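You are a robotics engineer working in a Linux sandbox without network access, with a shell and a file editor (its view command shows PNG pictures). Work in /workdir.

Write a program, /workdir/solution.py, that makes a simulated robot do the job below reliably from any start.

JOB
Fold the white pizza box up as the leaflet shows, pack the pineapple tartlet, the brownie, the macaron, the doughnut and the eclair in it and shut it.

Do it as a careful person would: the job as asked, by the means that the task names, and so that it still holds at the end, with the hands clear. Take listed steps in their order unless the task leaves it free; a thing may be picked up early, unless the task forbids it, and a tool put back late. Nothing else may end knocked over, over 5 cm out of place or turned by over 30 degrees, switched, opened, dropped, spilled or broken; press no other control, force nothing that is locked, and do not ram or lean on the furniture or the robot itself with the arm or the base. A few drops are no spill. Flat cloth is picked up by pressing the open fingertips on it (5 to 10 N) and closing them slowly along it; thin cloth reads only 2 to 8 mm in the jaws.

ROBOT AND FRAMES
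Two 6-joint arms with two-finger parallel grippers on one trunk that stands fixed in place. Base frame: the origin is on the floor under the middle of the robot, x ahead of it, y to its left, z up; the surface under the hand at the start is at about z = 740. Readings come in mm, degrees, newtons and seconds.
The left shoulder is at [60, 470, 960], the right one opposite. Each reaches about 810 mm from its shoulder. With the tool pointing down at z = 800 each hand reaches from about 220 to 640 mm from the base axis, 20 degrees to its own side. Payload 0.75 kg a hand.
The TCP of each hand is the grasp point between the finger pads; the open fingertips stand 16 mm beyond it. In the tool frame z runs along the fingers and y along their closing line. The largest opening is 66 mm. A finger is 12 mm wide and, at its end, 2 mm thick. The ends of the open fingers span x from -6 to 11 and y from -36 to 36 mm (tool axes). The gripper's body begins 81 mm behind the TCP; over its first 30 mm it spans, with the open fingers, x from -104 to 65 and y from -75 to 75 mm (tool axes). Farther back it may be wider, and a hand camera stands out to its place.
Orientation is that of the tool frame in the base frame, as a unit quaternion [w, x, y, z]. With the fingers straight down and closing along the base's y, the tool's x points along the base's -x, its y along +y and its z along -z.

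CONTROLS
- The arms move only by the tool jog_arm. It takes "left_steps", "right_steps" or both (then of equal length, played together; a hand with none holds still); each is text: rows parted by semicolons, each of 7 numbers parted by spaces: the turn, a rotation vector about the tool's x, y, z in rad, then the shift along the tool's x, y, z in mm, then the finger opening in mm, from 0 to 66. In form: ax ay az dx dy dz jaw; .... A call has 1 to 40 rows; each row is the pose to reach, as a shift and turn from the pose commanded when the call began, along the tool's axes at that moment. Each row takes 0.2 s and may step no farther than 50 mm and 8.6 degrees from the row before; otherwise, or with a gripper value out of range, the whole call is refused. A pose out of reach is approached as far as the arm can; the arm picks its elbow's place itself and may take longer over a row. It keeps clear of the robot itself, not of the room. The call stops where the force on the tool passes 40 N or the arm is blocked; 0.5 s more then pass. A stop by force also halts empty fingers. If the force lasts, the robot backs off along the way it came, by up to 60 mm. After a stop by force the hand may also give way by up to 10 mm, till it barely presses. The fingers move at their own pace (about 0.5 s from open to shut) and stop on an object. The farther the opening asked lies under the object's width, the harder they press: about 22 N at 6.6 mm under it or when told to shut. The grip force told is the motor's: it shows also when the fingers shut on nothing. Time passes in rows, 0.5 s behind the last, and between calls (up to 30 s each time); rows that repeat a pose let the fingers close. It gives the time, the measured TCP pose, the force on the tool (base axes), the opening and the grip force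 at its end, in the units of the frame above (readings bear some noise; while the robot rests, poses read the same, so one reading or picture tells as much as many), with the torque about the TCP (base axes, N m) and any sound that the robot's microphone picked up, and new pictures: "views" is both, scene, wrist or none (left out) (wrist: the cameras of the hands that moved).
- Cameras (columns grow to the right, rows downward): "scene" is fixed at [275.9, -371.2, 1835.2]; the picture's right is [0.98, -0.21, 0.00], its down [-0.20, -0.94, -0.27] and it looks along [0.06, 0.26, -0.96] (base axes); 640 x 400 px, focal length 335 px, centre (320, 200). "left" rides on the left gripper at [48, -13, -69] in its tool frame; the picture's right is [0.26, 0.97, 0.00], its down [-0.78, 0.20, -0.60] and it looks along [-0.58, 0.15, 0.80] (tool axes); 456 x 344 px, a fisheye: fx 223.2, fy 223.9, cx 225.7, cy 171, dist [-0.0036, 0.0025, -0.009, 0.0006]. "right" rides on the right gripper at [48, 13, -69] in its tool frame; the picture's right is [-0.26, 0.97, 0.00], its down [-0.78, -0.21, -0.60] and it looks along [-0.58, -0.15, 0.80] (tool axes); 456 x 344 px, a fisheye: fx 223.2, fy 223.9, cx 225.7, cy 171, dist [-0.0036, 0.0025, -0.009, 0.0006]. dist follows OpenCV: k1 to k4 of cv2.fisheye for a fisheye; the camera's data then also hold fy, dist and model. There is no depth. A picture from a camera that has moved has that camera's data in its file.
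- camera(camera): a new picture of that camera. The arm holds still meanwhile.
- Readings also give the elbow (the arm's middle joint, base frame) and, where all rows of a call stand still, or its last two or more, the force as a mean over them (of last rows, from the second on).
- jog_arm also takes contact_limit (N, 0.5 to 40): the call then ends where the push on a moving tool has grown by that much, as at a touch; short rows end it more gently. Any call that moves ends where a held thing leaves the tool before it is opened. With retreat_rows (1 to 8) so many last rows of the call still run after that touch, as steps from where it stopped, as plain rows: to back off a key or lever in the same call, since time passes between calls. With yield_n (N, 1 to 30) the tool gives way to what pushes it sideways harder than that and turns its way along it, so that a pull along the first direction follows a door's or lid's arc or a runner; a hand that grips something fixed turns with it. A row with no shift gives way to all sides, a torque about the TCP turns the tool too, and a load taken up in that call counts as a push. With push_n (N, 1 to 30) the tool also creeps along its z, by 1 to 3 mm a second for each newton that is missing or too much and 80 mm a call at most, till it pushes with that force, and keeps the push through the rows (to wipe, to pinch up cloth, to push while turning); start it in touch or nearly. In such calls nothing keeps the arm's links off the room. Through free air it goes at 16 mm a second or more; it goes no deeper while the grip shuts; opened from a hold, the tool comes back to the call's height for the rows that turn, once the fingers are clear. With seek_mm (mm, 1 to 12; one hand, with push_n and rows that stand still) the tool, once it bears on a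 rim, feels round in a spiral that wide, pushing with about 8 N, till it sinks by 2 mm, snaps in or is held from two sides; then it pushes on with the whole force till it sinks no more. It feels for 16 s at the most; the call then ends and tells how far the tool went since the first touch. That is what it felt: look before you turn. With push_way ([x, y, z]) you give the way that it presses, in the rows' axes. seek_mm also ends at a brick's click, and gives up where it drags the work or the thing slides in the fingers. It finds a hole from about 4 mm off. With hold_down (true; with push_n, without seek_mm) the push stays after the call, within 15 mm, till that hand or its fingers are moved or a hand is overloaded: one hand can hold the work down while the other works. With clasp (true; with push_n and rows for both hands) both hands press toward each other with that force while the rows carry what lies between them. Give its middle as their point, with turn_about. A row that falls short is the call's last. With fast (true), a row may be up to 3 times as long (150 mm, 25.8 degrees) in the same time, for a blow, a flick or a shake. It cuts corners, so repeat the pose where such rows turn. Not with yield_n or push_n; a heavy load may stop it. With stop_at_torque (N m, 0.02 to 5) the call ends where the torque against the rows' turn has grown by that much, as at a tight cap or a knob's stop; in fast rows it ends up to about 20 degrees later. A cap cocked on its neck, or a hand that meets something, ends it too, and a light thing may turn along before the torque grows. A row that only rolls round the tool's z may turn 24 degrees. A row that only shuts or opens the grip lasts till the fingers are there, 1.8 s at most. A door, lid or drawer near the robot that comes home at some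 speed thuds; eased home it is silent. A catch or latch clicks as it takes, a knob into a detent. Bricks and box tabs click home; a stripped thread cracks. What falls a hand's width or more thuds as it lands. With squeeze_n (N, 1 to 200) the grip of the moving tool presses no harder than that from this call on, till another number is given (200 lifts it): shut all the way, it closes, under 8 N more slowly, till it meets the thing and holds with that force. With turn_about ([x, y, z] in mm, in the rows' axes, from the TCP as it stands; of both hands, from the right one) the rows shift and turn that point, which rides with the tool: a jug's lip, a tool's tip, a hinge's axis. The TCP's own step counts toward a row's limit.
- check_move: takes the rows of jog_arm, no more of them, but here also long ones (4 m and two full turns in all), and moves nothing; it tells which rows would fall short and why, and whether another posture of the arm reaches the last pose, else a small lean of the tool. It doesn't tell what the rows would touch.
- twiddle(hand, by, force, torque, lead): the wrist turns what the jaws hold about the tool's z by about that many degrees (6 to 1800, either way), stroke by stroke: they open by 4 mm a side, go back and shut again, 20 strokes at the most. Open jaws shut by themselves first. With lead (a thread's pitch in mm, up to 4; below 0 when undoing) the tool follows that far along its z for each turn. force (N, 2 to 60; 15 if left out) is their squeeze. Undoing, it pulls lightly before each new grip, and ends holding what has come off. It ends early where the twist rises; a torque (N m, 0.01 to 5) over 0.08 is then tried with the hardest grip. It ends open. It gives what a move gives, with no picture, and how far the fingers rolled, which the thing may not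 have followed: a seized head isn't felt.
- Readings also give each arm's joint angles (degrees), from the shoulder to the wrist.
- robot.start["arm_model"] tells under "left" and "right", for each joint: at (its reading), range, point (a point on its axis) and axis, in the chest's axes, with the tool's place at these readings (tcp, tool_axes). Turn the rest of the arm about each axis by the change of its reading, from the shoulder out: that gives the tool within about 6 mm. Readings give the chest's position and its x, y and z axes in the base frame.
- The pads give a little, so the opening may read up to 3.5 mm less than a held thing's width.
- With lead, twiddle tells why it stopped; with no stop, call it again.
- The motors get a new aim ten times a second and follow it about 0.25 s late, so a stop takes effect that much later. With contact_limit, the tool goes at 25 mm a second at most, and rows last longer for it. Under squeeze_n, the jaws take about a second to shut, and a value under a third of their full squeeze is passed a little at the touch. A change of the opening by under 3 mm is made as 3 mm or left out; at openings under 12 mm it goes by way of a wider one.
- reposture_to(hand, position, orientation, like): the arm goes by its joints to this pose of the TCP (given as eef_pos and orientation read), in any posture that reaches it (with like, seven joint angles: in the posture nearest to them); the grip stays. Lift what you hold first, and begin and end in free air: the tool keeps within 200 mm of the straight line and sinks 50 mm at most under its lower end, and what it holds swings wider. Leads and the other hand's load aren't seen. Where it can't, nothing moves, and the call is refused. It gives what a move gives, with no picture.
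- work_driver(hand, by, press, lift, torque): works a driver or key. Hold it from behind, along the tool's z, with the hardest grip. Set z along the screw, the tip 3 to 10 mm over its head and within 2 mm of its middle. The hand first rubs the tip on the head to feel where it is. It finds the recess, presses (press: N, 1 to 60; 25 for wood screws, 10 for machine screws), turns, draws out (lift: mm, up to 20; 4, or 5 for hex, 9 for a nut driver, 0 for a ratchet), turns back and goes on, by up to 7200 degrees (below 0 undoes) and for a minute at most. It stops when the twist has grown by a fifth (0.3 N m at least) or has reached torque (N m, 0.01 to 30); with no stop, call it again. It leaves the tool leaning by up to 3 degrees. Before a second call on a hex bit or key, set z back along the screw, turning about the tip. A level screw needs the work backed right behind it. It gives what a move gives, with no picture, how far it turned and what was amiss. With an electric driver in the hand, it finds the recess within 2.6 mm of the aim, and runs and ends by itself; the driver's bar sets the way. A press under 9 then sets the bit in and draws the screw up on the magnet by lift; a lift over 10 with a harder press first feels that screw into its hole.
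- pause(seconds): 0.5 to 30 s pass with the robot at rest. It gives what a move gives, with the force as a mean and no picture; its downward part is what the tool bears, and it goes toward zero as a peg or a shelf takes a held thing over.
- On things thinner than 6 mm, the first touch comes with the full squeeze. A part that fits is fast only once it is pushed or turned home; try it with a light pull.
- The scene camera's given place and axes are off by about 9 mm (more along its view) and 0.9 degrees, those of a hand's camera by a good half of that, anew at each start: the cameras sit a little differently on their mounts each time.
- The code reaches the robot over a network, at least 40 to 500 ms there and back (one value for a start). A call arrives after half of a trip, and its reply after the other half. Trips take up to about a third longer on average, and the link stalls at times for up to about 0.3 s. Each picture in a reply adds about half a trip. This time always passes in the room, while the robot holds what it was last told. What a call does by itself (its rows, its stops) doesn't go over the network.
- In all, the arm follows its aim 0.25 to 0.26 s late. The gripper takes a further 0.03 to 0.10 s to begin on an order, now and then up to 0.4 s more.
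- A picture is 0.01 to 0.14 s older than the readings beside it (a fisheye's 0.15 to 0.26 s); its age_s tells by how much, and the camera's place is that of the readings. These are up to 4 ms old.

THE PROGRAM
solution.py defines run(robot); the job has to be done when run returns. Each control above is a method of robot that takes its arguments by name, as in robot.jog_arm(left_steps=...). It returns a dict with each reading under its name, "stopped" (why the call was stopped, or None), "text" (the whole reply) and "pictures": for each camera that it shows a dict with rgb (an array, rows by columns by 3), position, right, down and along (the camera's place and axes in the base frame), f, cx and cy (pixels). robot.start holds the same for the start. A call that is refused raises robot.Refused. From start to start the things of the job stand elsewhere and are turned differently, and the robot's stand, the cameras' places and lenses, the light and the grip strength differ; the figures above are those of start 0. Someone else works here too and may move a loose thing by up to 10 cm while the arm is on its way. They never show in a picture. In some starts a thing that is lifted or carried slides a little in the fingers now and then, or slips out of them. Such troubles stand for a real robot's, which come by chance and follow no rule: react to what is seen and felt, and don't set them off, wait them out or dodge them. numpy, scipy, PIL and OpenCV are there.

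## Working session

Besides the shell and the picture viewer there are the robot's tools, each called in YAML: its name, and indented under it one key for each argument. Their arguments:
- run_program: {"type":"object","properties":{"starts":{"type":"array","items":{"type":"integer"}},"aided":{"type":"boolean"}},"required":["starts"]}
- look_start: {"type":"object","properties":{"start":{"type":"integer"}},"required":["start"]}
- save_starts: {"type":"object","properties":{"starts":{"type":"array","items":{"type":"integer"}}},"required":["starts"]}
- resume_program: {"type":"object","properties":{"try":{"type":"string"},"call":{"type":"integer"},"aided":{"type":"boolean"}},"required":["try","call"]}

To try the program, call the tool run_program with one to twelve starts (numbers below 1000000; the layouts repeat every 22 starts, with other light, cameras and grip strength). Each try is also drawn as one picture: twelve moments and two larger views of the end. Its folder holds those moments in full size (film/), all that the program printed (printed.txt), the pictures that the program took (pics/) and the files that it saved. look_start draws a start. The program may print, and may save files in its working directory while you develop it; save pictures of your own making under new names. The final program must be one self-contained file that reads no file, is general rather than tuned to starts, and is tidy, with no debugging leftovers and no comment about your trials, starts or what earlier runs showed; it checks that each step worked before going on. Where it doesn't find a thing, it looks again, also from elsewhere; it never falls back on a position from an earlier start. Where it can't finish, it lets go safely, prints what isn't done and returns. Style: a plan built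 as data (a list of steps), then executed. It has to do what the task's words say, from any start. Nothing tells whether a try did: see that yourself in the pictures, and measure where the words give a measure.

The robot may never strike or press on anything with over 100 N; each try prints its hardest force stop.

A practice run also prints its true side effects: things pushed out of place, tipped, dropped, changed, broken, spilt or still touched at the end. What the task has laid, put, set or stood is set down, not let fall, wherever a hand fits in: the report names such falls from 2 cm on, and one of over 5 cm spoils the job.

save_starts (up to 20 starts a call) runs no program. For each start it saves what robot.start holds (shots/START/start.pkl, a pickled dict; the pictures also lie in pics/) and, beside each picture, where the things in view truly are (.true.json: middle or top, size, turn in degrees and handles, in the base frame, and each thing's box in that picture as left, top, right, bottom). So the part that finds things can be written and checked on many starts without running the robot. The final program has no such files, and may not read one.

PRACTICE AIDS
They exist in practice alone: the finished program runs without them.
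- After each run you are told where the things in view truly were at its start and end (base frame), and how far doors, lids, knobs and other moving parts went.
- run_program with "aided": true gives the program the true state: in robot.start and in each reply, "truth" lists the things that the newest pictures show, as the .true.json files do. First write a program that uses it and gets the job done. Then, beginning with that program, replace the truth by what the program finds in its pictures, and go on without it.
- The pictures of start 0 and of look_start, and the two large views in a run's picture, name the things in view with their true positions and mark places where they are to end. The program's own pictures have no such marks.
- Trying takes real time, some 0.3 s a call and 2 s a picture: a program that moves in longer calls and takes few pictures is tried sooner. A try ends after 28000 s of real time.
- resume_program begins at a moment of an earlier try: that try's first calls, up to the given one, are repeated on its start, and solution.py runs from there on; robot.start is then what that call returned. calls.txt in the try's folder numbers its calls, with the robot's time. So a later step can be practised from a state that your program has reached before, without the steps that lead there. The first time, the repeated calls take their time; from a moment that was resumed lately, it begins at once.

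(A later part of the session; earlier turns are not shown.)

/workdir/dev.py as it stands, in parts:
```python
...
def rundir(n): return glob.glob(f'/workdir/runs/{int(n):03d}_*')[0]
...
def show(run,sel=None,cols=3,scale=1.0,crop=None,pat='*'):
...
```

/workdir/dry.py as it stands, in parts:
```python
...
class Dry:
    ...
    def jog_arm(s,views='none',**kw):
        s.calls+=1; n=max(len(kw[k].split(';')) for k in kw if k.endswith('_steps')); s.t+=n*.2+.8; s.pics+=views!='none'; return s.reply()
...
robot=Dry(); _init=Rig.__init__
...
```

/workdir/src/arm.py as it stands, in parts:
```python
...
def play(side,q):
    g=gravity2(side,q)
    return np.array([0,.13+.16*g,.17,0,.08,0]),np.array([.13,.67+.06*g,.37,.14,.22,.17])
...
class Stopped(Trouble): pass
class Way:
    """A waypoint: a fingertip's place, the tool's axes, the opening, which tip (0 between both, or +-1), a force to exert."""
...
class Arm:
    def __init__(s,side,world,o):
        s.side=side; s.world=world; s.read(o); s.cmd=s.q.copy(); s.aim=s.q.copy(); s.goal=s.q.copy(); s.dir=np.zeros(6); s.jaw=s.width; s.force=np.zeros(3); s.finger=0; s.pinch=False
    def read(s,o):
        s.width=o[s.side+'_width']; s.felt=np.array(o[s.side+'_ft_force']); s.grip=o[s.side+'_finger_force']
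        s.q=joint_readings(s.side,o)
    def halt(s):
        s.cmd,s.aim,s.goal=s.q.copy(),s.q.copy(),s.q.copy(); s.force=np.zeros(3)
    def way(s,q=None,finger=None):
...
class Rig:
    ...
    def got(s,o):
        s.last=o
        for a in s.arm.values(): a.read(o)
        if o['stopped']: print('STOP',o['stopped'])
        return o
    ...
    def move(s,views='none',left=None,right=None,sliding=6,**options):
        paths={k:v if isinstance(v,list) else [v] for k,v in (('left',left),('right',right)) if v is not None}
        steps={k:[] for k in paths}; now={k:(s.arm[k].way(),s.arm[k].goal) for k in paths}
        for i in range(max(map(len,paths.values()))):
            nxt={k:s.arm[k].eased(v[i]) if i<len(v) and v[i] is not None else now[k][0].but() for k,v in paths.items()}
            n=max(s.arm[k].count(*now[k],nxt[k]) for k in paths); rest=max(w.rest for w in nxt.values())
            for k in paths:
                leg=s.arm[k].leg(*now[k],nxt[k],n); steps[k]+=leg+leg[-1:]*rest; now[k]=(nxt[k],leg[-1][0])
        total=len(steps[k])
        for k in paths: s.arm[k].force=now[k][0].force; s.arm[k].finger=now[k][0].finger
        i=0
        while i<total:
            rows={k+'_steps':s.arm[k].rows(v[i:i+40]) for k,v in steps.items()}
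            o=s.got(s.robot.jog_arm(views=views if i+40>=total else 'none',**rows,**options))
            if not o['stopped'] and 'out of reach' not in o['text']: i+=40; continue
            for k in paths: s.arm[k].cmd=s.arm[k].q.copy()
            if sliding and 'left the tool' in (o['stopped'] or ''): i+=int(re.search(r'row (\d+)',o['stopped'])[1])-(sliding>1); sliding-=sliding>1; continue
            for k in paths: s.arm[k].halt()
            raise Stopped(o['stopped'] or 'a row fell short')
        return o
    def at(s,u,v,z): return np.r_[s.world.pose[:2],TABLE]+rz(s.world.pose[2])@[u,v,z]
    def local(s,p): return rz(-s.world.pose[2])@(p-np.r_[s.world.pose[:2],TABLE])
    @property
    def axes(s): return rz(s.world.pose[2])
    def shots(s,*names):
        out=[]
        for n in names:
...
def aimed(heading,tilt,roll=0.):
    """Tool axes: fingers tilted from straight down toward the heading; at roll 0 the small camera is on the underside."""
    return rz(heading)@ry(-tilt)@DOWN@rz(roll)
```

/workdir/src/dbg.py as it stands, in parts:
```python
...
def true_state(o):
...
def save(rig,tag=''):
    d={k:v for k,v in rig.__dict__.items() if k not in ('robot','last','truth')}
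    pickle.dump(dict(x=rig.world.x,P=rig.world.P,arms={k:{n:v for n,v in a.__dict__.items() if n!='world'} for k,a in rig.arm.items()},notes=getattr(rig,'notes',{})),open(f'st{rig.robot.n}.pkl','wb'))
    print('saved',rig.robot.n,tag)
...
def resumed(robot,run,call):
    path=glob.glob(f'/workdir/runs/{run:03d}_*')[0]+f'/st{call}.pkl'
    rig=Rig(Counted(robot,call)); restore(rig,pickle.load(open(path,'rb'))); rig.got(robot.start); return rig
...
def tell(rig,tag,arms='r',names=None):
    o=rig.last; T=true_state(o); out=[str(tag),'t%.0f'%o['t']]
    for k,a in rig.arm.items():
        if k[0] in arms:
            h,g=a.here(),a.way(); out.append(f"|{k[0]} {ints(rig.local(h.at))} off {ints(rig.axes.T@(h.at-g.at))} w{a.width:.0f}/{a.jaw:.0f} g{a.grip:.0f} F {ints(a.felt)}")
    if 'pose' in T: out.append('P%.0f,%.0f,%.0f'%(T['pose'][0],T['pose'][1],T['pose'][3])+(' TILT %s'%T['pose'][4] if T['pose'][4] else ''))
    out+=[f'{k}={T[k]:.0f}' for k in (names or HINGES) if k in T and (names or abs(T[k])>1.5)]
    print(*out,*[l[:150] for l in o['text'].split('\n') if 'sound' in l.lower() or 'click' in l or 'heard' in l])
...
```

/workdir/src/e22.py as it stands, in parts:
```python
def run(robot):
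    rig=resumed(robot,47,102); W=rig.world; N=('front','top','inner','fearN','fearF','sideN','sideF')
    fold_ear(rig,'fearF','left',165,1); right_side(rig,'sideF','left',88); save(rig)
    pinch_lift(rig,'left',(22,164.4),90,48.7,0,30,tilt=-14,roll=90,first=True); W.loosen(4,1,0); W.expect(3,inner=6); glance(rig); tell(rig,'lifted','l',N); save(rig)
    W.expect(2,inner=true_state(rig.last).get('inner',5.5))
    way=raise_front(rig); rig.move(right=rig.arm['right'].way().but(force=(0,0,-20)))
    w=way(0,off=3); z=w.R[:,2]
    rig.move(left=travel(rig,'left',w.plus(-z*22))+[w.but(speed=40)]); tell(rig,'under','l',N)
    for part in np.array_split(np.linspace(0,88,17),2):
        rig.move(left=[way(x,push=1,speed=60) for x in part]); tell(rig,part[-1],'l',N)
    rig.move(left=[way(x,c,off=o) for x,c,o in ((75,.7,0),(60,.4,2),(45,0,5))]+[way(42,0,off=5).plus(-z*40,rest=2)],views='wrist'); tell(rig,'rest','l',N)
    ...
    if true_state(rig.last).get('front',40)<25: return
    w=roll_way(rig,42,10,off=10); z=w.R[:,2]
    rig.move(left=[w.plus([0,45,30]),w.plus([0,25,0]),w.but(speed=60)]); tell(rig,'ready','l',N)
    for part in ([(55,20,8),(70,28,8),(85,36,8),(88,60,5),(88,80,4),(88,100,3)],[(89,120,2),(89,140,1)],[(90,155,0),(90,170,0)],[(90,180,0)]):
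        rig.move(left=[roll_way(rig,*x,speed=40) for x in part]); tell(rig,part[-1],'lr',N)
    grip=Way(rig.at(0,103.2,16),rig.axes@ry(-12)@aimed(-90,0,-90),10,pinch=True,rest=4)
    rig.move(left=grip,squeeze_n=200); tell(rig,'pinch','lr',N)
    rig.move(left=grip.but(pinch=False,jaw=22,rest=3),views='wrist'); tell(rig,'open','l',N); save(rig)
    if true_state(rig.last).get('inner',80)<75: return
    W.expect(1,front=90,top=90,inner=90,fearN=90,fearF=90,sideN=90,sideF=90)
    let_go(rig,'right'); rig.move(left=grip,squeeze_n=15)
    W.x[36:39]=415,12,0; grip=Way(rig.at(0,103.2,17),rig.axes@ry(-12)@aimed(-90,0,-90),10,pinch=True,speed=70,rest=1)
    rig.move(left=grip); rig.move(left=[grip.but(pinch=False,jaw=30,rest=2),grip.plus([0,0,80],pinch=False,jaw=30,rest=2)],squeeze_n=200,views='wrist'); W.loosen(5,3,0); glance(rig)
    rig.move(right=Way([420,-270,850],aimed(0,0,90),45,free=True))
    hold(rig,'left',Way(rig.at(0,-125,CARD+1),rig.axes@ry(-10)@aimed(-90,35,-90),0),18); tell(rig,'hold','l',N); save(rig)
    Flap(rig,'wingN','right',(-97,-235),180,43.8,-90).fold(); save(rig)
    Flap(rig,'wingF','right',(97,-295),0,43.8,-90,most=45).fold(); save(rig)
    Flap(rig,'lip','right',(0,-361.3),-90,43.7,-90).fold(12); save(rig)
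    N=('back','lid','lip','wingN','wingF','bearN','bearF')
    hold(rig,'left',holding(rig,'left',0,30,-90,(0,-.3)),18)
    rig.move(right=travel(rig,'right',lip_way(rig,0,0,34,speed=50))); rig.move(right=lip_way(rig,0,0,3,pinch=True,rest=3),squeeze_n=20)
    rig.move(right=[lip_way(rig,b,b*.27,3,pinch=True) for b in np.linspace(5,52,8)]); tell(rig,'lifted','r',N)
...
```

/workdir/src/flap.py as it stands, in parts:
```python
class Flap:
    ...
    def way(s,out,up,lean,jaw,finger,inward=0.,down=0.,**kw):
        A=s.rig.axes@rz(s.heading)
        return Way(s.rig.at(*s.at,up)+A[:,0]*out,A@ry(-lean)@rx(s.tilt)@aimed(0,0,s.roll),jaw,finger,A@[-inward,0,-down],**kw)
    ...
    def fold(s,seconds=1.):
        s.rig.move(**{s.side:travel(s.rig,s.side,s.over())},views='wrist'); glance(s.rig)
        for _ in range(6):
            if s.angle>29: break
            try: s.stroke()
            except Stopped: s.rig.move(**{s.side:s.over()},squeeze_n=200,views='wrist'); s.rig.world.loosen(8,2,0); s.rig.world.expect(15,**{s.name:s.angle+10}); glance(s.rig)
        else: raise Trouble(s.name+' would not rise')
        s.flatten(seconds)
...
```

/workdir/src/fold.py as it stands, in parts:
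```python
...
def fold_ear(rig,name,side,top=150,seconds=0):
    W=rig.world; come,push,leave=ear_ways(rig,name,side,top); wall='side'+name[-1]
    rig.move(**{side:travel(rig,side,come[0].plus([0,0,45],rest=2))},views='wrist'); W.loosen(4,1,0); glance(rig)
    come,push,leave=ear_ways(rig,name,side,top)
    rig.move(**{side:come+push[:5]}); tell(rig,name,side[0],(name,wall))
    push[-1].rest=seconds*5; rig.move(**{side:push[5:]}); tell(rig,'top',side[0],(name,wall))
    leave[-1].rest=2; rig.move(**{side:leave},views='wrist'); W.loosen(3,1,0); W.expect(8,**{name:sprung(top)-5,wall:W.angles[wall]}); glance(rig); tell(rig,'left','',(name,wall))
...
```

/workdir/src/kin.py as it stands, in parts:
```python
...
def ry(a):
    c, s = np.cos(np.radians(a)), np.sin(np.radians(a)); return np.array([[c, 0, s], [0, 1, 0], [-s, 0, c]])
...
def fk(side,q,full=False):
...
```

```bash
cd /workdir && ls runs/050_start10/pics | tail -8; ls runs/050_start10/film; cat dev.py | head -60
```

```text
149_left.json
149_left.png
155_left.json
155_left.png
160_left.json
160_left.png
168_left.json
168_left.png
00_284s.png
01_284s.png
02_299s.png
03_299s.png
04_299s.png
05_317s.png
06_317s.png
07_334s.png
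08_334s.png
09_334s.png
10_348s.png
11_348s.png
import sys,json,pickle,glob,os
import numpy as np, cv2
from PIL import Image, ImageDraw
np.set_printoptions(precision=2,suppress=True,linewidth=170)
def use(*names,g=None):
    for n in names: exec(compile(open(f'/workdir/src/{n}.py').read(),n,'exec'),g)
use('kin','cam',g=globals())
def pic(path):
    d=json.load(open(path.replace('.png','')+'.json')); d['rgb']=np.array(Image.open(path.replace('.png','')+'.png').convert('RGB')); return d
def load(path): return Cam(pic(path))
def sheet(ims,cols,out='/workdir/v/a.png',scale=1.0):
    ims=[cv2.resize(i,None,fx=scale,fy=scale,interpolation=cv2.INTER_CUBIC if scale>1 else cv2.INTER_AREA) if scale!=1 else i for i in ims]
    h=max(i.shape[0] for i in ims); w=max(i.shape[1] for i in ims)
    W=np.zeros((h*((len(ims)+cols-1)//cols),w*cols,3),np.uint8)
    for k,i in enumerate(ims): W[h*(k//cols):h*(k//cols)+i.shape[0],w*(k%cols):w*(k%cols)+i.shape[1]]=i
    Image.fromarray(W).save(out)
def rundir(n): return glob.glob(f'/workdir/runs/{int(n):03d}_*')[0]
def truth(i):
    T={}
    for c in ['scene','left','right']:
        for t in json.load(open(f'/workdir/shots/{i}/pics/000_{c}.true.json'))['things']: T[t['name'].replace('white pizza ','')]=t
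    return T
def rectify(cam,c,yaw,z=742.5,ur=(-180,180),vr=(-440,250),s=2.):
    v,u=np.meshgrid(np.arange(vr[1],vr[0],-1/s),np.arange(ur[1],ur[0],-1/s))
    P=np.stack([u,v,0*u],-1)@rz(yaw).T+[c[0],c[1],z]
    uv=cam.project(P).astype(np.float32)
    return cv2.remap(cam.rgb,uv[...,0],uv[...,1],cv2.INTER_CUBIC)
use('box',g=globals())
def draw(cam,pose,angles={},scale=2,names=None,col=(255,0,0)):
    im=cv2.resize(cam.rgb,None,fx=scale,fy=scale,interpolation=cv2.INTER_CUBIC)
    F=frames(pose,angles)
    for n,p in PANELS.items():
        if names and n not in names: continue
        R,t=F[n]; poly=p['poly']
        for a,b in zip(poly,np.roll(poly,-1,0)):
            P=np.linspace(a,b,max(2,int(np.linalg.norm(a-b)/5)))@R.T+t
            ok=((P-cam.p)@cam.R[:,2])>5
            for x,y in (cam.project(P[ok])+.5)*scale-.5:
                if abs(x)<5000 and abs(y)<5000: cv2.circle(im,(int(round(x)),int(round(y))),1,col,-1)
    return im
use('fit','world','arm','hand','dbg',g=globals()); np.set_printoptions(precision=2)
def drawm(fit,j=0,scale=2):
    cam=fit['cams'][j]; m=fit['marks']
    im=cv2.resize(cam.rgb,None,fx=scale,fy=scale,interpolation=cv2.INTER_CUBIC)
    for uv,n,w,s,ms,c in zip(m['uv'],m['nrm'],m['weight'],m['seen'],m['miss'],m['cam']):
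        x,y=((uv+n*(s-ms if w>.05 else 0))+.5)*scale-.5
        if c==j: cv2.circle(im,(int(round(x)),int(round(y))),2,(0,200,0) if w>.5 else (255,0,0),-1)
    return im
def show(run,sel=None,cols=3,scale=1.0,crop=None,pat='*'):
    fs=sorted(glob.glob(rundir(run)+f'/pics/{pat}.png')); fs=[f for f in fs if not os.path.basename(f).startswith('000')]
    if sel is not None: fs=[fs[i] for i in sel] if not isinstance(sel,slice) else fs[sel]
    ims=[]
    for f in fs:
        im=np.array(Image.open(f).convert('RGB'))
        if crop: im=im[crop[1]:crop[3],crop[0]:crop[2]]
        im=cv2.resize(im,None,fx=scale,fy=scale,interpolation=cv2.INTER_CUBIC); cv2.putText(im,os.path.basename(f)[:-4],(4,16),0,.55,(255,255,0),2); ims.append(im)
    sheet(ims,cols)
class Fake:
    def __init__(s,start=0): s.start=pickle.load(open(f'/workdir/shots/{start}/start.pkl','rb'))
def fake(run=None,call=None):
```

View /workdir/runs/050_start10/film.png

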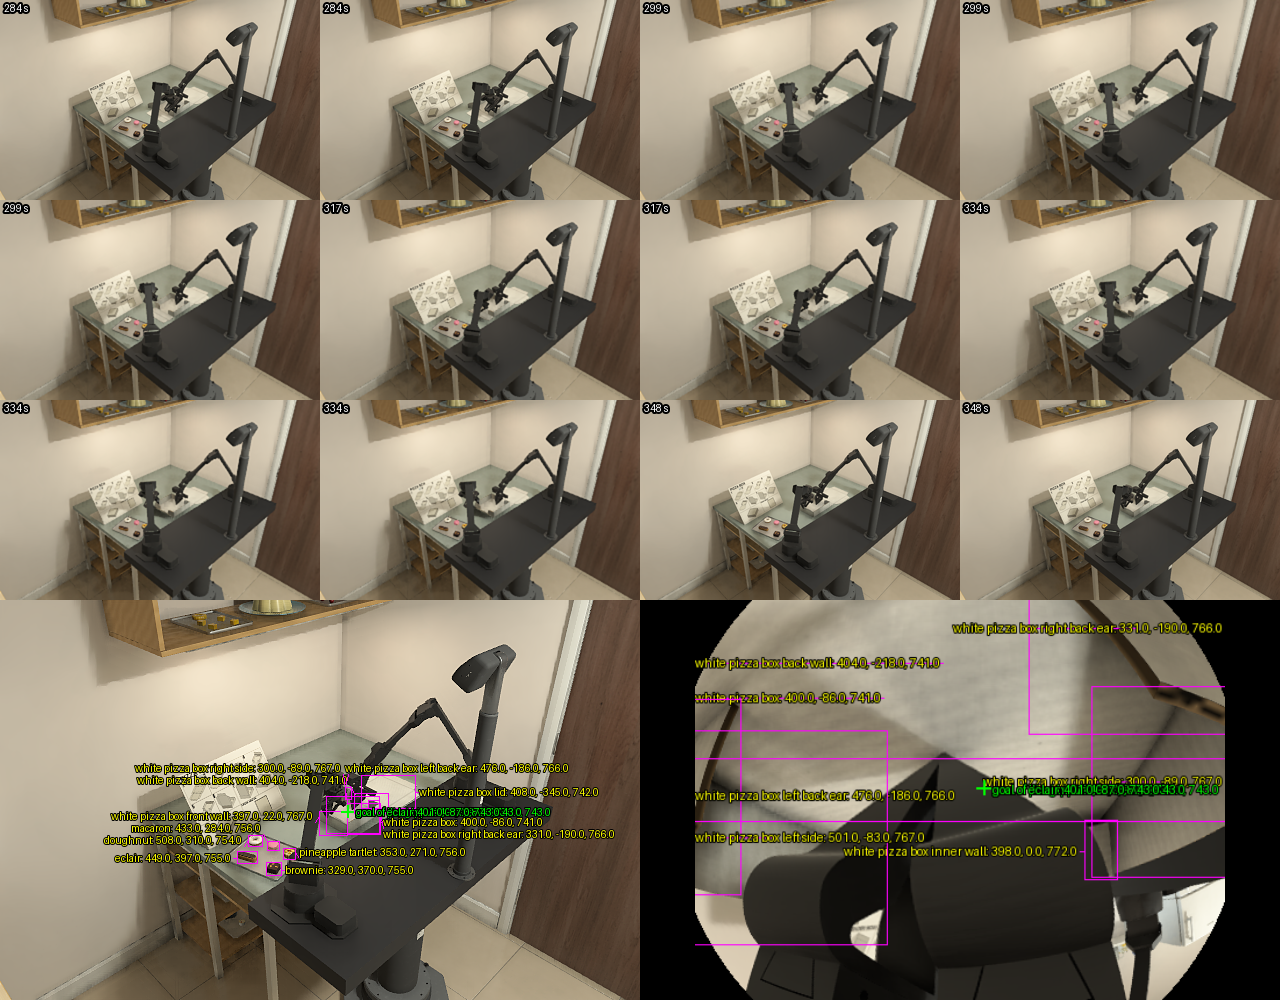

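```bash
cd /workdir && python - <<'EOF'
from dev import *
show(50,[-2,-1],cols=2,scale=1.5)
EOF
cat runs/050_start10/calls.txt | tail -12 | cut -c1-150
```

```text
115 322.5 s jog_arm
116 326.3 s jog_arm
117 329.3 s jog_arm
118 331.6 s jog_arm
119 333.9 s jog_arm
120 336.3 s jog_arm
121 340.7 s jog_arm
122 342.1 s jog_arm
123 343.5 s jog_arm
124 344.3 s jog_arm
125 345.9 s jog_arm
126 348.4 s jog_arm
```

View /workdir/v/a.png

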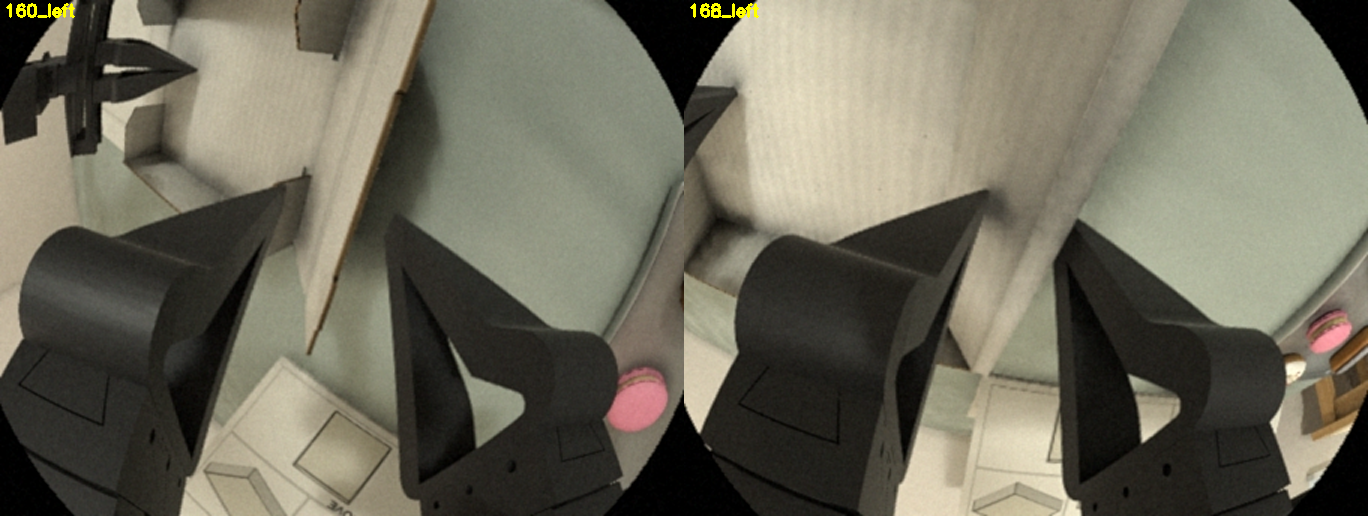

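```bash
cd /workdir && python - <<'EOF'
s=open('src/e22.py').read()
a=s.index("    fold_ear(rig,'fearF'"); b=s.index("    if true_state(rig.last).get('inner',80)<75")
new='''    R=rig.axes@ry(-12)@aimed(-90,0,-90); outer=int(np.sign(rig.axes[:,1]@R[:,1])); way=lambda v,z,jaw,**kw:Way(rig.at(0,v,z),R,jaw,outer,**kw)
    for z in (17,11):
        rig.move(left=[way(111,z+8,40,speed=40),way(111,z,44,force=(0,0,-3),speed=40,rest=1)]); tell(rig,'deep','l',N)
        for jaw in (32,22,15):
            rig.move(left=way(109,z,jaw,force=(0,0,-3),rest=1)); tell(rig,jaw,'l',N)
        rig.move(left=way(108.5,z,10,force=(0,0,-3),pinch=True,rest=4)); tell(rig,'pinch','lr',N)
        rig.move(left=way(111,z,22,rest=3),views='wrist'); tell(rig,'open','l',N); save(rig)
        if true_state(rig.last).get('inner',80)>75: break
    grip=Way(rig.at(0,103.2,17),R,10,pinch=True,rest=4)
'''
s=s[:a]+new+s[b:]
s=s.replace('resumed(robot,47,102)','resumed(robot,50,126)')
open('src/e23.py','w').write(s)
EOF
./build.sh common.py fold.py front.py flap.py e23.py && python dry.py 6 | cut -c1-200
```

```text
0 run 752 | hands-15 -4 rail/mount 2/5
1 run 754 | hands-15 0 rail/mount 0/2
2 run 754 | hands-15 4 rail/mount 1/2
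3 run 754 | hands-15 6 rail/mount 1/2
5 run 756 | hands-15 5 rail/mount 4/5
6 let_go 636 | hands-15 5 rail/mount 8/14
49 hold 634 | left body 5 camera/front 35/36
59 let_go 636 | left body 5 camera/front 8/13
time 263 calls 81 pics 22
```

resume_program:
  try: "050_start10"
  call: 126
  aided: true

```text
start 10: the program crashed; ended at 463 s after 38 calls; force stops 0; side effects: sweets box back is still touched; picture: runs/051_start10/film.png
truly, at the start (base frame, mm): white pizza box middle [426.0, -47.0, 741.0], turned 176.0 degrees; pineapple tartlet middle [353.0, 271.0, 756.0], turned -76.0 degrees; white pizza box inside top [426.0, -49.0, 743.0], turned 176.0 degrees; brownie middle [329.0, 370.0, 755.0], turned -64.0 degrees; macaron middle [433.0, 284.0, 756.0], turned -76.0 degrees; doughnut middle [508.0, 310.0, 754.0], turned -76.0 degrees; eclair middle [449.0, 397.0, 755.0], turned -68.0 degrees; white pizza box right side middle [299.0, -37.0, 741.0], turned to 0.0 degrees (shut 90.0, open 0.0); white pizza box right front ear middle [310.0, 95.0, 741.0], turned to -0.0 degrees (shut 90.0, open 0.0); white pizza box front wall middle [436.0, 85.0, 741.0], turned to -0.0 degrees (shut 90.0, open 0.0); white pizza box wall top middle [439.0, 113.0, 741.0], turned to -0.0 degrees (shut 90.0, open 0.0); white pizza box right back ear middle [289.0, -169.0, 741.0], turned to 0.0 degrees (shut 90.0, open 0.0); white pizza box inner wall middle [441.0, 142.0, 741.0], turned to 0.0 degrees (shut 90.0, open 0.0); baking tray middle [417.0, 338.0, 746.0], turned -76.0 degrees; white pizza box back wall middle [416.0, -179.0, 741.0], turned to -0.0 degrees (shut 90.0, open 0.0); white pizza box left side middle [553.0, -57.0, 741.0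], turned to 0.0 degrees (shut 90.0, open 0.0)
truly, at the end (base frame, mm): white pizza box middle [412.0, 4.0, 741.0], turned 180.0 degrees; pineapple tartlet middle [353.0, 271.0, 756.0], turned -76.0 degrees; white pizza box inside top [412.0, 2.0, 743.0], turned 180.0 degrees; brownie middle [329.0, 370.0, 755.0], turned -64.0 degrees; macaron middle [433.0, 284.0, 756.0], turned -76.0 degrees; doughnut middle [508.0, 310.0, 754.0], turned -76.0 degrees; eclair middle [449.0, 397.0, 755.0], turned -68.0 degrees; white pizza box back wall middle [411.0, -129.0, 741.0], turned to 0.0 degrees (shut 90.0, open 0.0); white pizza box right back ear middle [339.0, -98.0, 766.0], turned to 91.4 degrees (shut 90.0, open 0.0); white pizza box right lid wing middle [293.0, -259.0, 742.0], turned to 0.1 degrees (shut 90.0, open 0.0); white pizza box left back ear middle [484.0, -99.0, 766.0], turned to 91.0 degrees (shut 90.0, open 0.0); white pizza box lid middle [411.0, -256.0, 741.0], turned to -0.0 degrees (shut 90.0, open 0.0); white pizza box right side middle [311.0, 4.0, 767.0], turned to 91.4 degrees (shut 90.0, open 0.0); white pizza box left side middle [513.0, 3.0, 767.0], turned to 91.4 degrees (shut 90.0, open 0.0); white pizza box left lid wing middle [528.0, -260.0, 742.0], turned to 0.1 degrees (shut 90.0, open 0.0); white pizza box lid flap middle [410.0, -378.0, 742.0], turned to 0.1 degrees (shut 90.0, open 0.0)
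truly, parts that move: white pizza box right side turns from 90 (shut) to 0 (open) degrees: 0 at the start, 0 to 92 on the way, 91.4 at the end; white pizza box right front ear turns from 90 (shut) to 0 (open) degrees: -0 at the start, -0 to 92.7 on the way, 89.1 at the end; white pizza box front wall turns from 90 (shut) to 0 (open) degrees: -0 at the start, -0.2 to 90.6 on the way, 51 at the end; white pizza box wall top turns from 90 (shut) to 0 (open) degrees: -0 at the start, -0 to 97.7 on the way, 55.1 at the end; white pizza box right back ear turns from 90 (shut) to 0 (open) degrees: 0 at the start, 0 to 92 on the way, 91.4 at the end; white pizza box inner wall turns from 90 (shut) to 0 (open) degrees: 0 at the start, 0 to 100.6 on the way, 54 at the end; white pizza box back wall turns from 90 (shut) to 0 (open) degrees: -0 at the start, -0 to 2 on the way, 0 at the end; white pizza box left side turns from 90 (shut) to 0 (open) degrees: 0 at the start, 0 to 92 on the way, 91.4 at the end
,107,32 off 3,-4,15 w22/22 g0 F -9,15,2 P402,-86,1 front=89 top=72 inner=101 fearN=90 fearF=90 sideN=91
saved 133 
seen [414.2   3.9  -0.2] front=90~1(51.0) top=90~1(55.1) inner=90~1(54.0) (37, 0.7) [412.0, 3.0, 741.0, 0.0, 0]
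CORRECT inner 90 54.0
CORRECT top 90 55.1
CORRECT front 90 51.0
hold t381 |l -1,-124,3 off -1,1,0 w0/0 g24 F 8,-10,12 P412,3,0 sideN=91 sideF=91
saved 139 
seen [415.5   1.6  -0.1] (41, 0.82) [412.0, 3.0, 741.0, 0.0, 0]
pinch t389 |r -83,-229,15 off 5,6,13 w41/52 g0 F -8,-5,2 P412,3,0 wingN=0
28.5 t393 |r -88,-229,29 off 0,6,25 w0/40 g7 F -11,-5,3 P412,3,0 wingN=0
seen [416.2   0.8  -0.2] (43, 0.82) [412.0, 3.0, 741.0, 0.0, 0]
open 12 t397 P412,3,0 wingN=0
pinch t402 |r -82,-229,16 off 6,6,13 w41/52 g0 F -7,-7,3 P412,4,0 wingN=0
28.5 t406 |r -87,-229,29 off 1,6,25 w0/40 g9 F -12,-6,2 P412,4,0 wingN=0
seen [415.9   1.1  -0.2] (43, 0.85) [412.0, 4.0, 741.0, 0.0, 0]
open 11 t410 P412,4,0 wingN=0
pinch t415 |r -83,-229,16 off 5,6,13 w41/52 g0 F -8,-6,3 P412,4,0 wingN=0
28.5 t419 |r -87,-228,28 off 1,7,25 w0/40 g7 F -11,-5,3 P412,4,0 wingN=0
seen [415.8   1.1  -0.2] (43, 0.85) [412.0, 4.0, 741.0, 0.0, 0]
open 11 t423 P412,4,0 wingN=0
pinch t428 |r -83,-228,16 off 5,7,13 w41/52 g0 F -7,-7,3 P412,4,0 wingN=0
28.5 t432 |r -87,-229,28 off 1,6,25 w0/40 g12 F -10,-6,3 P412,4,0 wingN=0
seen [416.    1.2  -0.2] (42, 0.81) [412.0, 4.0, 741.0, 0.0, 0]
open 11 t436 P412,4,0 wingN=0
pinch t441 |r -83,-230,15 off 5,5,12 w41/52 g0 F -8,-6,4 P412,4,0 wingN=0
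28.5 t446 |r -88,-228,28 off 0,7,25 w0/40 g6 F -10,-6,3 P412,4,0 wingN=0
seen [415.7   1.1  -0.2] (43, 0.85) [412.0, 4.0, 741.0, 0.0, 0]
open 11 t450 P412,4,0 wingN=0
pinch t454 |r -83,-229,16 off 5,6,13 w41/52 g0 F -9,-7,2 P412,4,0 wingN=0
28.5 t459 |r -88,-229,29 off 0,6,25 w0/40 g10 F -10,-6,3 P412,4,0 wingN=0
seen [415.7   1.3  -0.2] (41, 0.83) [412.0, 4.0, 741.0, 0.0, 0]
open 11 t463 P412,4,0 wingN=0
Traceback (most recent call last):
  File "solution.py", line 766, in run
    Flap(rig,'wingN','right',(-97,-235),180,43.8,-90).fold(); save(rig)
    ~~~~~~~~~~~~~~~~~~~~~~~~~~~~~~~~~~~~~~~~~~~~~~~~~~~~~~^^
  File "solution.py", line 740, in fold
    else: raise Trouble(s.name+' would not rise')
          ^^^^^^^^^^^^^^^^^^^^^^^^^^^^^^^^^^^^^^^
<run_path>.Trouble: wingN would not rise
```

```bash
cd /workdir && head -14 runs/051_start10/printed.txt; cat runs/051_start10/calls.txt | sed -n 126,145p; python - <<'EOF'
from dev import *
show(51,[0,1,2,3,4,5],cols=3,scale=1)
EOF
```

```text
deep t350 |l -2,111,15 off -2,0,-2 w44/44 g1 F -7,10,4 P400,-86,2 front=88 top=88 inner=51 fearN=90 fearF=90 sideN=92
32 t351 |l -2,108,17 off -2,-1,0 w32/32 g1 F 10,-20,1 P400,-86,2 front=88 top=93 inner=56 fearN=90 fearF=90 sideN=92
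STOP stopped in row 2 (left hand): the held thing left the tool; the commanded pose is now the measured one
22 t354 |l -1,106,19 off -1,-3,2 w19/22 g23 F 4,-5,-7 P401,-86,1 TILT 1 front=89 top=88 inner=76 fearN=90 fearF=90 sideN=91
15 t355 |l 0,106,23 off 0,-3,6 w17/15 g15 F 13,-20,-8 P401,-86,1 TILT 1 front=89 top=82 inner=85 fearN=90 fearF=90 sideN=91
pinch t356 |l 0,106,25 off 0,-3,8 w13/10 g28 F 10,-16,-7 |r -1,-44,8 off 0,-1,4 w0/0 g26 F -2,-2,4 P402,-86,1 TILT 2 front=89 top=72 inner=100 fearN=90 fearF=90 sideN=91
open t358 |l 3,107,32 off 3,-4,15 w22/22 g0 F -9,15,2 P402,-86,1 front=89 top=72 inner=101 fearN=90 fearF=90 sideN=91
saved 133 
seen [414.2   3.9  -0.2] front=90~1(51.0) top=90~1(55.1) inner=90~1(54.0) (37, 0.7) [412.0, 3.0, 741.0, 0.0, 0]
CORRECT inner 90 54.0
CORRECT top 90 55.1
CORRECT front 90 51.0
hold t381 |l -1,-124,3 off -1,1,0 w0/0 g24 F 8,-10,12 P412,3,0 sideN=91 sideF=91
saved 139 
126 348.4 s jog_arm
127 350.0 s jog_arm
128 351.0 s jog_arm
129 352.8 s jog_arm
130 353.6 s jog_arm
131 354.6 s jog_arm
132 356.2 s jog_arm
133 357.8 s jog_arm
134 361.2 s jog_arm
135 362.9 s jog_arm
136 365.2 s jog_arm
137 368.9 s jog_arm
138 375.4 s jog_arm
139 380.9 s jog_arm
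140 383.9 s jog_arm
141 387.0 s jog_arm
142 388.8 s jog_arm
143 393.0 s jog_arm
144 397.0 s jog_arm
145 400.1 s jog_arm
```

View /workdir/v/a.png

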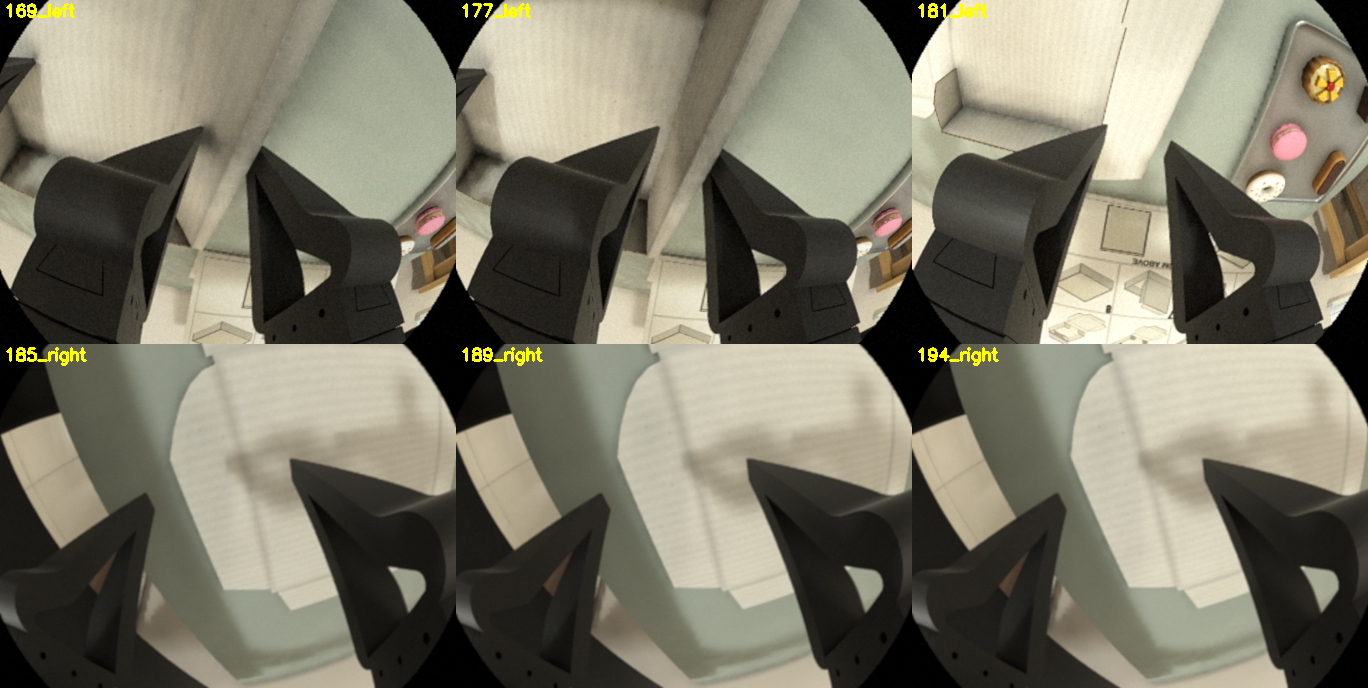

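```bash
cd /workdir && python - <<'EOF'
from dev import *
L=np.loadtxt(rundir(51)+'/log.txt')
for r in L[:32]:
    side='left' if r[1] else 'right'
    q,c=r[2:8],r[8:14]
    print(r[0],side[0],'q-cmd',q-c,'dp',fk(side,q)[0]-fk(side,c)[0],'z',round(fk(side,q)[0][2],1),'F',r[14:17])
EOF
```

```text
348.4 l q-cmd [-0.23 -1.09 -0.07  0.03  0.1   0.23] dp [ 3.6  -1.5  11.07] z 791.1 F [-2.9  3.7  0.4]
348.4 r q-cmd [ 0.09 -2.24 -0.64  1.17 -0.06 -0.27] dp [10.67  9.37 21.88] z 764.0 F [ 0.9  0.5 26.1]
350.0 l q-cmd [-0.02  0.17  0.81 -0.09 -0.16 -0.1 ] dp [-2.01  3.96 -5.83] z 771.0 F [-6.8 10.5  4.3]
350.0 r q-cmd [ 0.08 -2.25 -0.62  1.16 -0.04 -0.27] dp [10.57  9.27 21.88] z 764.0 F [ 0.4  1.1 25.5]
351.0 l q-cmd [ 0.21  2.84 -0.19  0.48  0.04 -0.12] dp [ -7.17   4.52 -27.71] z 772.3 F [ 10.3 -19.5   0.8]
351.0 r q-cmd [ 0.1  -2.24 -0.63  1.17 -0.05 -0.37] dp [10.57  9.37 21.88] z 764.0 F [ 1.5  0.1 25.3]
352.8 l q-cmd [ 0.1   2.55  0.21  0.68 -0.5  -0.07] dp [ -6.68   4.33 -26.61] z 773.0 F [-1.1  2.   2.5]
352.8 r q-cmd [ 0.05 -2.27 -0.63  1.18  0.08 -0.17] dp [10.47  9.26 22.18] z 764.3 F [-3.2 -0.9  3. ]
353.6 l q-cmd [ 0.13  2.34  0.21  0.36 -0.33  0.13] dp [ -5.98   4.53 -24.41] z 775.2 F [ 3.9 -5.4 -7.3]
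353.6 r q-cmd [ 0.   -2.32 -0.69  1.08  0.12 -0.07] dp [11.07  9.17 22.78] z 764.9 F [-2.6 -1.5  4. ]
354.6 l q-cmd [ 0.31  2.25 -0.27  0.12 -0.09  0.37] dp [ -5.54   2.07 -20.94] z 778.4 F [ 12.6 -19.7  -8.1]
354.6 r q-cmd [-0.03 -2.46 -0.68  0.95  0.27  0.03] dp [11.07  9.07 23.78] z 765.9 F [-3.4 -1.7  4.7]
356.2 l q-cmd [ 0.26  1.93 -0.18  0.17 -0.1   0.29] dp [ -4.96   1.83 -18.18] z 781.0 F [ 10.3 -15.5  -6.8]
356.2 r q-cmd [-0.05 -2.47 -0.78  0.98  0.33  0.03] dp [11.57  9.47 24.38] z 766.5 F [-1.9 -1.9  4.5]
357.8 l q-cmd [-0.16 -1.01  0.73 -0.03 -0.28 -0.09] dp [1.31 0.88 6.36] z 787.5 F [-9.4 15.1  1.8]
357.8 r q-cmd [-0.05 -2.47 -0.81  0.79  0.34  0.03] dp [11.57  9.27 24.28] z 766.4 F [-1.8 -0.5  0.3]
361.2 l q-cmd [ 0.06 -0.82  0.25 -0.35  0.01  0.21] dp [ 1.01 -0.82  7.06] z 788.2 F [-4.7  9.8  3.9]
361.2 r q-cmd [-0.2  -0.88  0.31  1.16 -0.56 -0.83] dp [2.38 0.79 7.33] z 884.3 F [-1.9  0.  -7.5]
362.9 l q-cmd [ 0.32  1.84 -0.86 -0.25  0.65  0.2 ] dp [ -3.22   0.92 -13.87] z 789.9 F [  9.6 -16.2  -4.7]
362.9 r q-cmd [-0.19 -1.03  0.26  0.95 -0.41 -0.73] dp [2.28 0.69 8.53] z 885.5 F [ 0.4  1.2 -7.9]
365.2 l q-cmd [ 0.31  0.97  0.14  0.1  -0.11  0.51] dp [-4.34  0.43 -9.12] z 788.2 F [  8.9 -11.4  -4. ]
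365.2 r q-cmd [-0.21 -1.06  0.09  0.96 -0.45 -0.73] dp [3.38 1.19 9.83] z 886.8 F [-0.3  0.9 -6.7]
368.9 l q-cmd [ 0.11  1.2   0.91 -0.16 -0.82  0.42] dp [ -3.25   2.5  -14.78] z 865.3 F [-0.5  1.2 -6.9]
368.9 r q-cmd [-0.26 -1.21 -0.    0.97 -0.31 -0.73] dp [ 3.78  1.28 11.53] z 888.5 F [ 2.3  2.2 -6.1]
375.4 l q-cmd [ 0.06  1.05  0.58 -0.08 -0.73  0.42] dp [ -1.95   1.3  -11.89] z 868.2 F [ 1.  -0.3 -4. ]
375.4 r q-cmd [-0.12 -1.19  0.32  1.52 -0.86 -0.86] dp [0.72 4.44 7.43] z 894.0 F [ 4.2  3.5 -4.9]
380.9 l q-cmd [ 0.01 -2.26 -1.22  0.14 -0.52  0.42] dp [  9.73 -13.68  35.03] z 754.0 F [ 8.3 -9.7 12.5]
380.9 r q-cmd [-0.17 -1.5   0.3   1.53 -0.87 -0.66] dp [1.32 4.34 9.83] z 896.4 F [ 6.1  4.3 -3.2]
383.9 l q-cmd [ 0.02 -2.3  -1.14  0.15 -0.63  0.42] dp [  9.73 -13.68  35.03] z 754.0 F [ 6.7 -8.2 12.2]
383.9 r q-cmd [ 0.48 -3.13 -0.66 -0.49 -0.55  1.44] dp [ 9.75 13.07 20.61] z 802.5 F [1.  2.5 5.1]
387.0 l q-cmd [ 0.02 -2.31 -1.09  0.14 -0.68  0.42] dp [  9.73 -13.68  35.03] z 754.0 F [ 5.3 -7.1 12.7]
387.0 r q-cmd [ 0.03 -3.24 -0.89 -0.18 -0.48  1.1 ] dp [14.29 14.37 20.86] z 767.9 F [1.  2.2 5. ]
```

```bash
cd /workdir && python - <<'EOF'
s=open('src/arm.py').read()
old=s[s.index("        i=0\n        while i<total:"):s.index("    def at(s,u,v,z)")]
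new='''        i=0
        while i<total:
            for k,a in s.arm.items():
                if a.slack and k not in steps: steps[k]=[(a.goal,a.aim,a.jaw,a.pinch)]*total
                a.slack=False
            rows={k+'_steps':s.arm[k].rows(v[i:i+40]) for k,v in steps.items()}
            o=s.got(s.robot.jog_arm(views=views if i+40>=total else 'none',**rows,**options))
            if not o['stopped'] and 'out of reach' not in o['text']: i+=40; continue
            for k,a in s.arm.items():
                if o['stopped'] or k in steps: a.cmd=a.q-play(k,a.q)[0]; a.slack=True
            if sliding and 'left the tool' in (o['stopped'] or ''): i+=int(re.search(r'row (\\d+)',o['stopped'])[1])-(sliding>1); sliding-=sliding>1; continue
            for k in paths: s.arm[k].halt()
            raise Stopped(o['stopped'] or 'a row fell short')
        return o
'''
s=s.replace(old,new)
s=s.replace("s.cmd,s.aim,s.goal=s.q.copy(),s.q.copy(),s.q.copy(); s.force=np.zeros(3)","s.aim,s.goal=s.q.copy(),s.q.copy(); s.force=np.zeros(3); s.slack=False")
s=s.replace("s.finger=0; s.pinch=False\n","s.finger=0; s.pinch=False; s.slack=False\n",1)
open('src/arm.py','w').write(s)
s=open('src/e23.py').read()
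a=s.index("    R=rig.axes@ry(-12)"); b=s.index("    if true_state(rig.last).get('inner',80)<75")
new='''    R=rig.axes@ry(-12)@aimed(-90,0,-90); outer=int(np.sign(rig.axes[:,1]@R[:,1])); way=lambda v,z,jaw,tilt=0,**kw:Way(rig.at(0,v,z),rig.axes@ry(-12)@aimed(-90,tilt,-90),jaw,outer,**kw)
    done=False
    for z in (14,9,9):
        rig.move(left=[way(111,z+8,40,-3,speed=40),way(111,z,44,-3,force=(0,0,-3),speed=40,rest=1)]); tell(rig,'deep','l',N)
        rig.move(left=[way(109,z,jaw,-4,force=(0,0,-4),rest=1) for jaw in (32,22,15)]); tell(rig,15,'l',N)
        rig.move(left=way(108.5,z,10,-4,force=(0,0,-4),pinch=True,rest=3)); tell(rig,'pinch','lr',N)
        for tilt in (6,-5):
            rig.move(left=way(108.5,z,10,tilt,force=(0,0,-4),pinch=True,rest=3)); tell(rig,tilt,'l',N)
        rig.move(left=way(111,z,24,rest=3),views='wrist'); tell(rig,'open','l',N); save(rig); T=true_state(rig.last)
        done=T.get('inner',0)+T.get('top',0)>172 and T['top']>80
        if done: break
    if not done: return
    grip=Way(rig.at(0,103.2,17),R,10,pinch=True,rest=4)
'''
s=s[:a]+new+s[b:]
s=s.replace("    rig.move(right=Way([420,-270,850]","    if true_state(rig.last).get('front',90)<80: return\n    rig.move(right=Way([420,-270,850]")
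open('src/e23.py','w').write(s)
s=open('src/flap.py').read()
s=s.replace("for _ in range(6):","for _ in range(4):")
open('src/flap.py','w').write(s)
EOF
./build.sh common.py fold.py front.py flap.py e23.py && python dry.py 6 | cut -c1-200
```

```text
0 run 757 | hands-15 -2 rail/mount 2/5
1 run 758 | hands-15 2 rail/mount 5/6
2 run 759 | hands-15 2 rail/mount 0/4
4 run 761 | hands-15 4 rail/mount 4/5
5 run 762 | hands-15 3 rail/mount 0/5
6 run 757 | hands-15 -1 rail/mount 0/4
7 run 758 | hands-15 6 rail/mount 0/6
11 run 762 | hands-15 4 rail/mount 0/5
12 run 757 | hands-15 0 rail/mount 0/5
13 run 758 | hands-15 6 rail/mount 0/6
17 run 762 | hands-15 4 rail/mount 0/5
time 32 calls 18 pics 3
```

resume_program:
  try: "050_start10"
  call: 126
  aided: true

```text
start 10: the program ran to its end; ended at 379 s after 19 calls; force stops 0; side effects: sweets box is still touched; picture: runs/052_start10/film.png
truly, at the start (base frame, mm): white pizza box middle [426.0, -47.0, 741.0], turned 176.0 degrees; pineapple tartlet middle [353.0, 271.0, 756.0], turned -76.0 degrees; white pizza box inside top [426.0, -49.0, 743.0], turned 176.0 degrees; brownie middle [329.0, 370.0, 755.0], turned -64.0 degrees; macaron middle [433.0, 284.0, 756.0], turned -76.0 degrees; doughnut middle [508.0, 310.0, 754.0], turned -76.0 degrees; eclair middle [449.0, 397.0, 755.0], turned -68.0 degrees; white pizza box right side middle [299.0, -37.0, 741.0], turned to 0.0 degrees (shut 90.0, open 0.0); white pizza box right front ear middle [310.0, 95.0, 741.0], turned to -0.0 degrees (shut 90.0, open 0.0); white pizza box front wall middle [436.0, 85.0, 741.0], turned to -0.0 degrees (shut 90.0, open 0.0); white pizza box wall top middle [439.0, 113.0, 741.0], turned to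 -0.0 degrees (shut 90.0, open 0.0); white pizza box right back ear middle [289.0, -169.0, 741.0], turned to 0.0 degrees (shut 90.0, open 0.0); white pizza box inner wall middle [441.0, 142.0, 741.0], turned to 0.0 degrees (shut 90.0, open 0.0); baking tray middle [417.0, 338.0, 746.0], turned -76.0 degrees; white pizza box back wall middle [416.0, -179.0, 741.0], turned to -0.0 degrees (shut 90.0, open 0.0); white pizza box left side middle [553.0, -57.0, 741.0], turned to 0.0 degrees (shut 90.0, open 0.0)
truly, at the end (base frame, mm): white pizza box middle [398.0, -83.0, 741.0], turned -177.0 degrees; pineapple tartlet middle [353.0, 271.0, 756.0], turned -76.0 degrees; white pizza box inside top [398.0, -85.0, 743.0], turned -177.0 degrees; brownie middle [329.0, 370.0, 755.0], turned -64.0 degrees; macaron middle [433.0, 284.0, 756.0], turned -76.0 degrees; doughnut middle [508.0, 310.0, 754.0], turned -76.0 degrees; eclair middle [449.0, 397.0, 755.0], turned -68.0 degrees; white pizza box inner wall middle [392.0, 16.0, 769.0], turned to 99.1 degrees (shut 90.0, open 0.0); white pizza box front wall middle [392.0, 23.0, 767.0], turned to 89.5 degrees (shut 90.0, open 0.0); white pizza box wall top middle [392.0, 20.0, 793.0], turned to 80.0 degrees (shut 90.0, open 0.0); white pizza box right front ear middle [320.0, 16.0, 766.0], turned to 89.6 degrees (shut 90.0, open 0.0); white pizza box back wall middle [406.0, -215.0, 742.0], turned to 0.2 degrees (shut 90.0, open 0.0); white pizza box right back ear middle [332.0, -190.0, 766.0], turned to 91.9 degrees (shut 90.0, open 0.0); white pizza box left back ear middle [476.0, -181.0, 766.0], turned to 91.4 degrees (shut 90.0, open 0.0); white pizza box right side middle [297.0, -89.0, 767.0], turned to 91.3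 degrees (shut 90.0, open 0.0); white pizza box left side middle [499.0, -77.0, 767.0], turned to 91.3 degrees (shut 90.0, open 0.0)
truly, parts that move: white pizza box right side turns from 90 (shut) to 0 (open) degrees: 0 at the start, 0 to 91.5 on the way, 91.3 at the end; white pizza box right front ear turns from 90 (shut) to 0 (open) degrees: -0 at the start, -0 to 89.6 on the way, 89.6 at the end; white pizza box front wall turns from 90 (shut) to 0 (open) degrees: -0 at the start, -0 to 90.4 on the way, 89.5 at the end; white pizza box wall top turns from 90 (shut) to 0 (open) degrees: -0 at the start, -0 to 94.3 on the way, 80 at the end; white pizza box right back ear turns from 90 (shut) to 0 (open) degrees: 0 at the start, 0 to 92 on the way, 91.9 at the end; white pizza box inner wall turns from 90 (shut) to 0 (open) degrees: 0 at the start, 0 to 112 on the way, 99.1 at the end; white pizza box back wall turns from 90 (shut) to 0 (open) degrees: -0 at the start, -0 to 0.4 on the way, 0.2 at the end; white pizza box left side turns from 90 (shut) to 0 (open) degrees: 0 at the start, 0 to 91.5 on the way, 91.3 at the end
deep t350 |l -2,110,12 off -2,-1,-2 w44/44 g1 F -7,11,4 P400,-86,2 front=87 top=88 inner=51 sideN=92 sideF=92
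STOP stopped in row 6 (left hand): the held thing left the tool; the commanded pose is now the measured one
15 t353 |l -5,109,7 off -5,0,-7 w13/15 g6 F -4,3,-10 P399,-84,2 front=90 top=70 inner=105 sideN=92 sideF=92
pinch t354 |l -4,108,7 off -4,0,-7 w9/10 g25 F 6,-10,-3 |r -3,-42,6 off -1,0,2 w0/0 g25 F -7,-3,31 P399,-84,2 front=90 top=68 inner=112 sideN=92 sideF=92
6 t356 |l -4,108,5 off -4,-1,-9 w9/10 g26 F 9,-16,-5 P399,-84,2 front=90 top=68 inner=112 sideN=91 sideF=92
-5 t358 |l -5,109,6 off -5,1,-8 w9/10 g26 F -10,16,4 P399,-84,3 front=90 top=77 inner=103 sideN=92 sideF=92
open t359 |l 1,111,12 off 1,0,-2 w24/24 g0 F 11,-17,-5 P399,-84,3 front=90 top=77 inner=102 sideN=92 sideF=92
saved 133 
deep t361 |l 0,112,6 off 0,1,-3 w44/44 g0 F -11,17,8 P399,-84,3 front=90 top=77 inner=102 sideN=92 sideF=92
15 t363 |l 1,110,5 off 1,1,-4 w15/15 g1 F 11,-18,-4 P399,-85,2 front=90 top=78 inner=101 sideN=91 sideF=91
pinch t364 |l 1,108,5 off 1,0,-4 w8/10 g33 F 14,-22,-1 |r -2,-43,5 off -1,0,2 w0/0 g25 F -4,-4,33 P400,-85,2 front=90 top=79 inner=102 sideN=91 sideF=91
6 t366 |l 0,108,4 off 0,0,-5 w9/10 g32 F 15,-22,-2 P399,-84,3 front=90 top=77 inner=104 sideN=91 sideF=91
-5 t368 |l -2,110,4 off -2,1,-5 w9/10 g33 F -10,18,7 P398,-83,3 front=90 top=80 inner=100 sideN=91 sideF=91 heard: click, click
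open t369 |l 0,112,7 off 0,1,-2 w24/24 g0 F 9,-15,-6 P398,-83,3 front=90 top=80 inner=99 sideN=91 sideF=91
saved 139 
deep t371 |l -1,112,6 off -1,1,-3 w44/44 g0 F -7,11,9 P398,-83,3 front=90 top=80 inner=99 sideN=91 sideF=91
15 t373 |l 0,111,5 off 0,2,-4 w15/15 g0 F 11,-18,-4 P399,-84,3 front=90 top=80 inner=99 sideN=91 sideF=91
pinch t374 |l 0,108,5 off 0,0,-4 w8/10 g34 F 13,-20,0 |r -2,-43,5 off -1,0,2 w0/0 g26 F -3,-3,33 P399,-84,3 front=90 top=81 inner=100 sideN=91 sideF=91
6 t376 |l 0,108,4 off 0,0,-5 w9/10 g33 F 14,-22,-2 P399,-84,3 front=90 top=80 inner=100 sideN=91 sideF=91
-5 t377 |l -2,110,4 off -2,1,-5 w9/10 g33 F -9,17,8 P398,-83,3 front=90 top=80 inner=100 sideN=91 sideF=91
open t379 |l -2,112,6 off -2,1,-3 w23/24 g0 F 11,-17,-5 P398,-83,3 front=90 top=80 inner=99 sideN=91 sideF=91
saved 145
```

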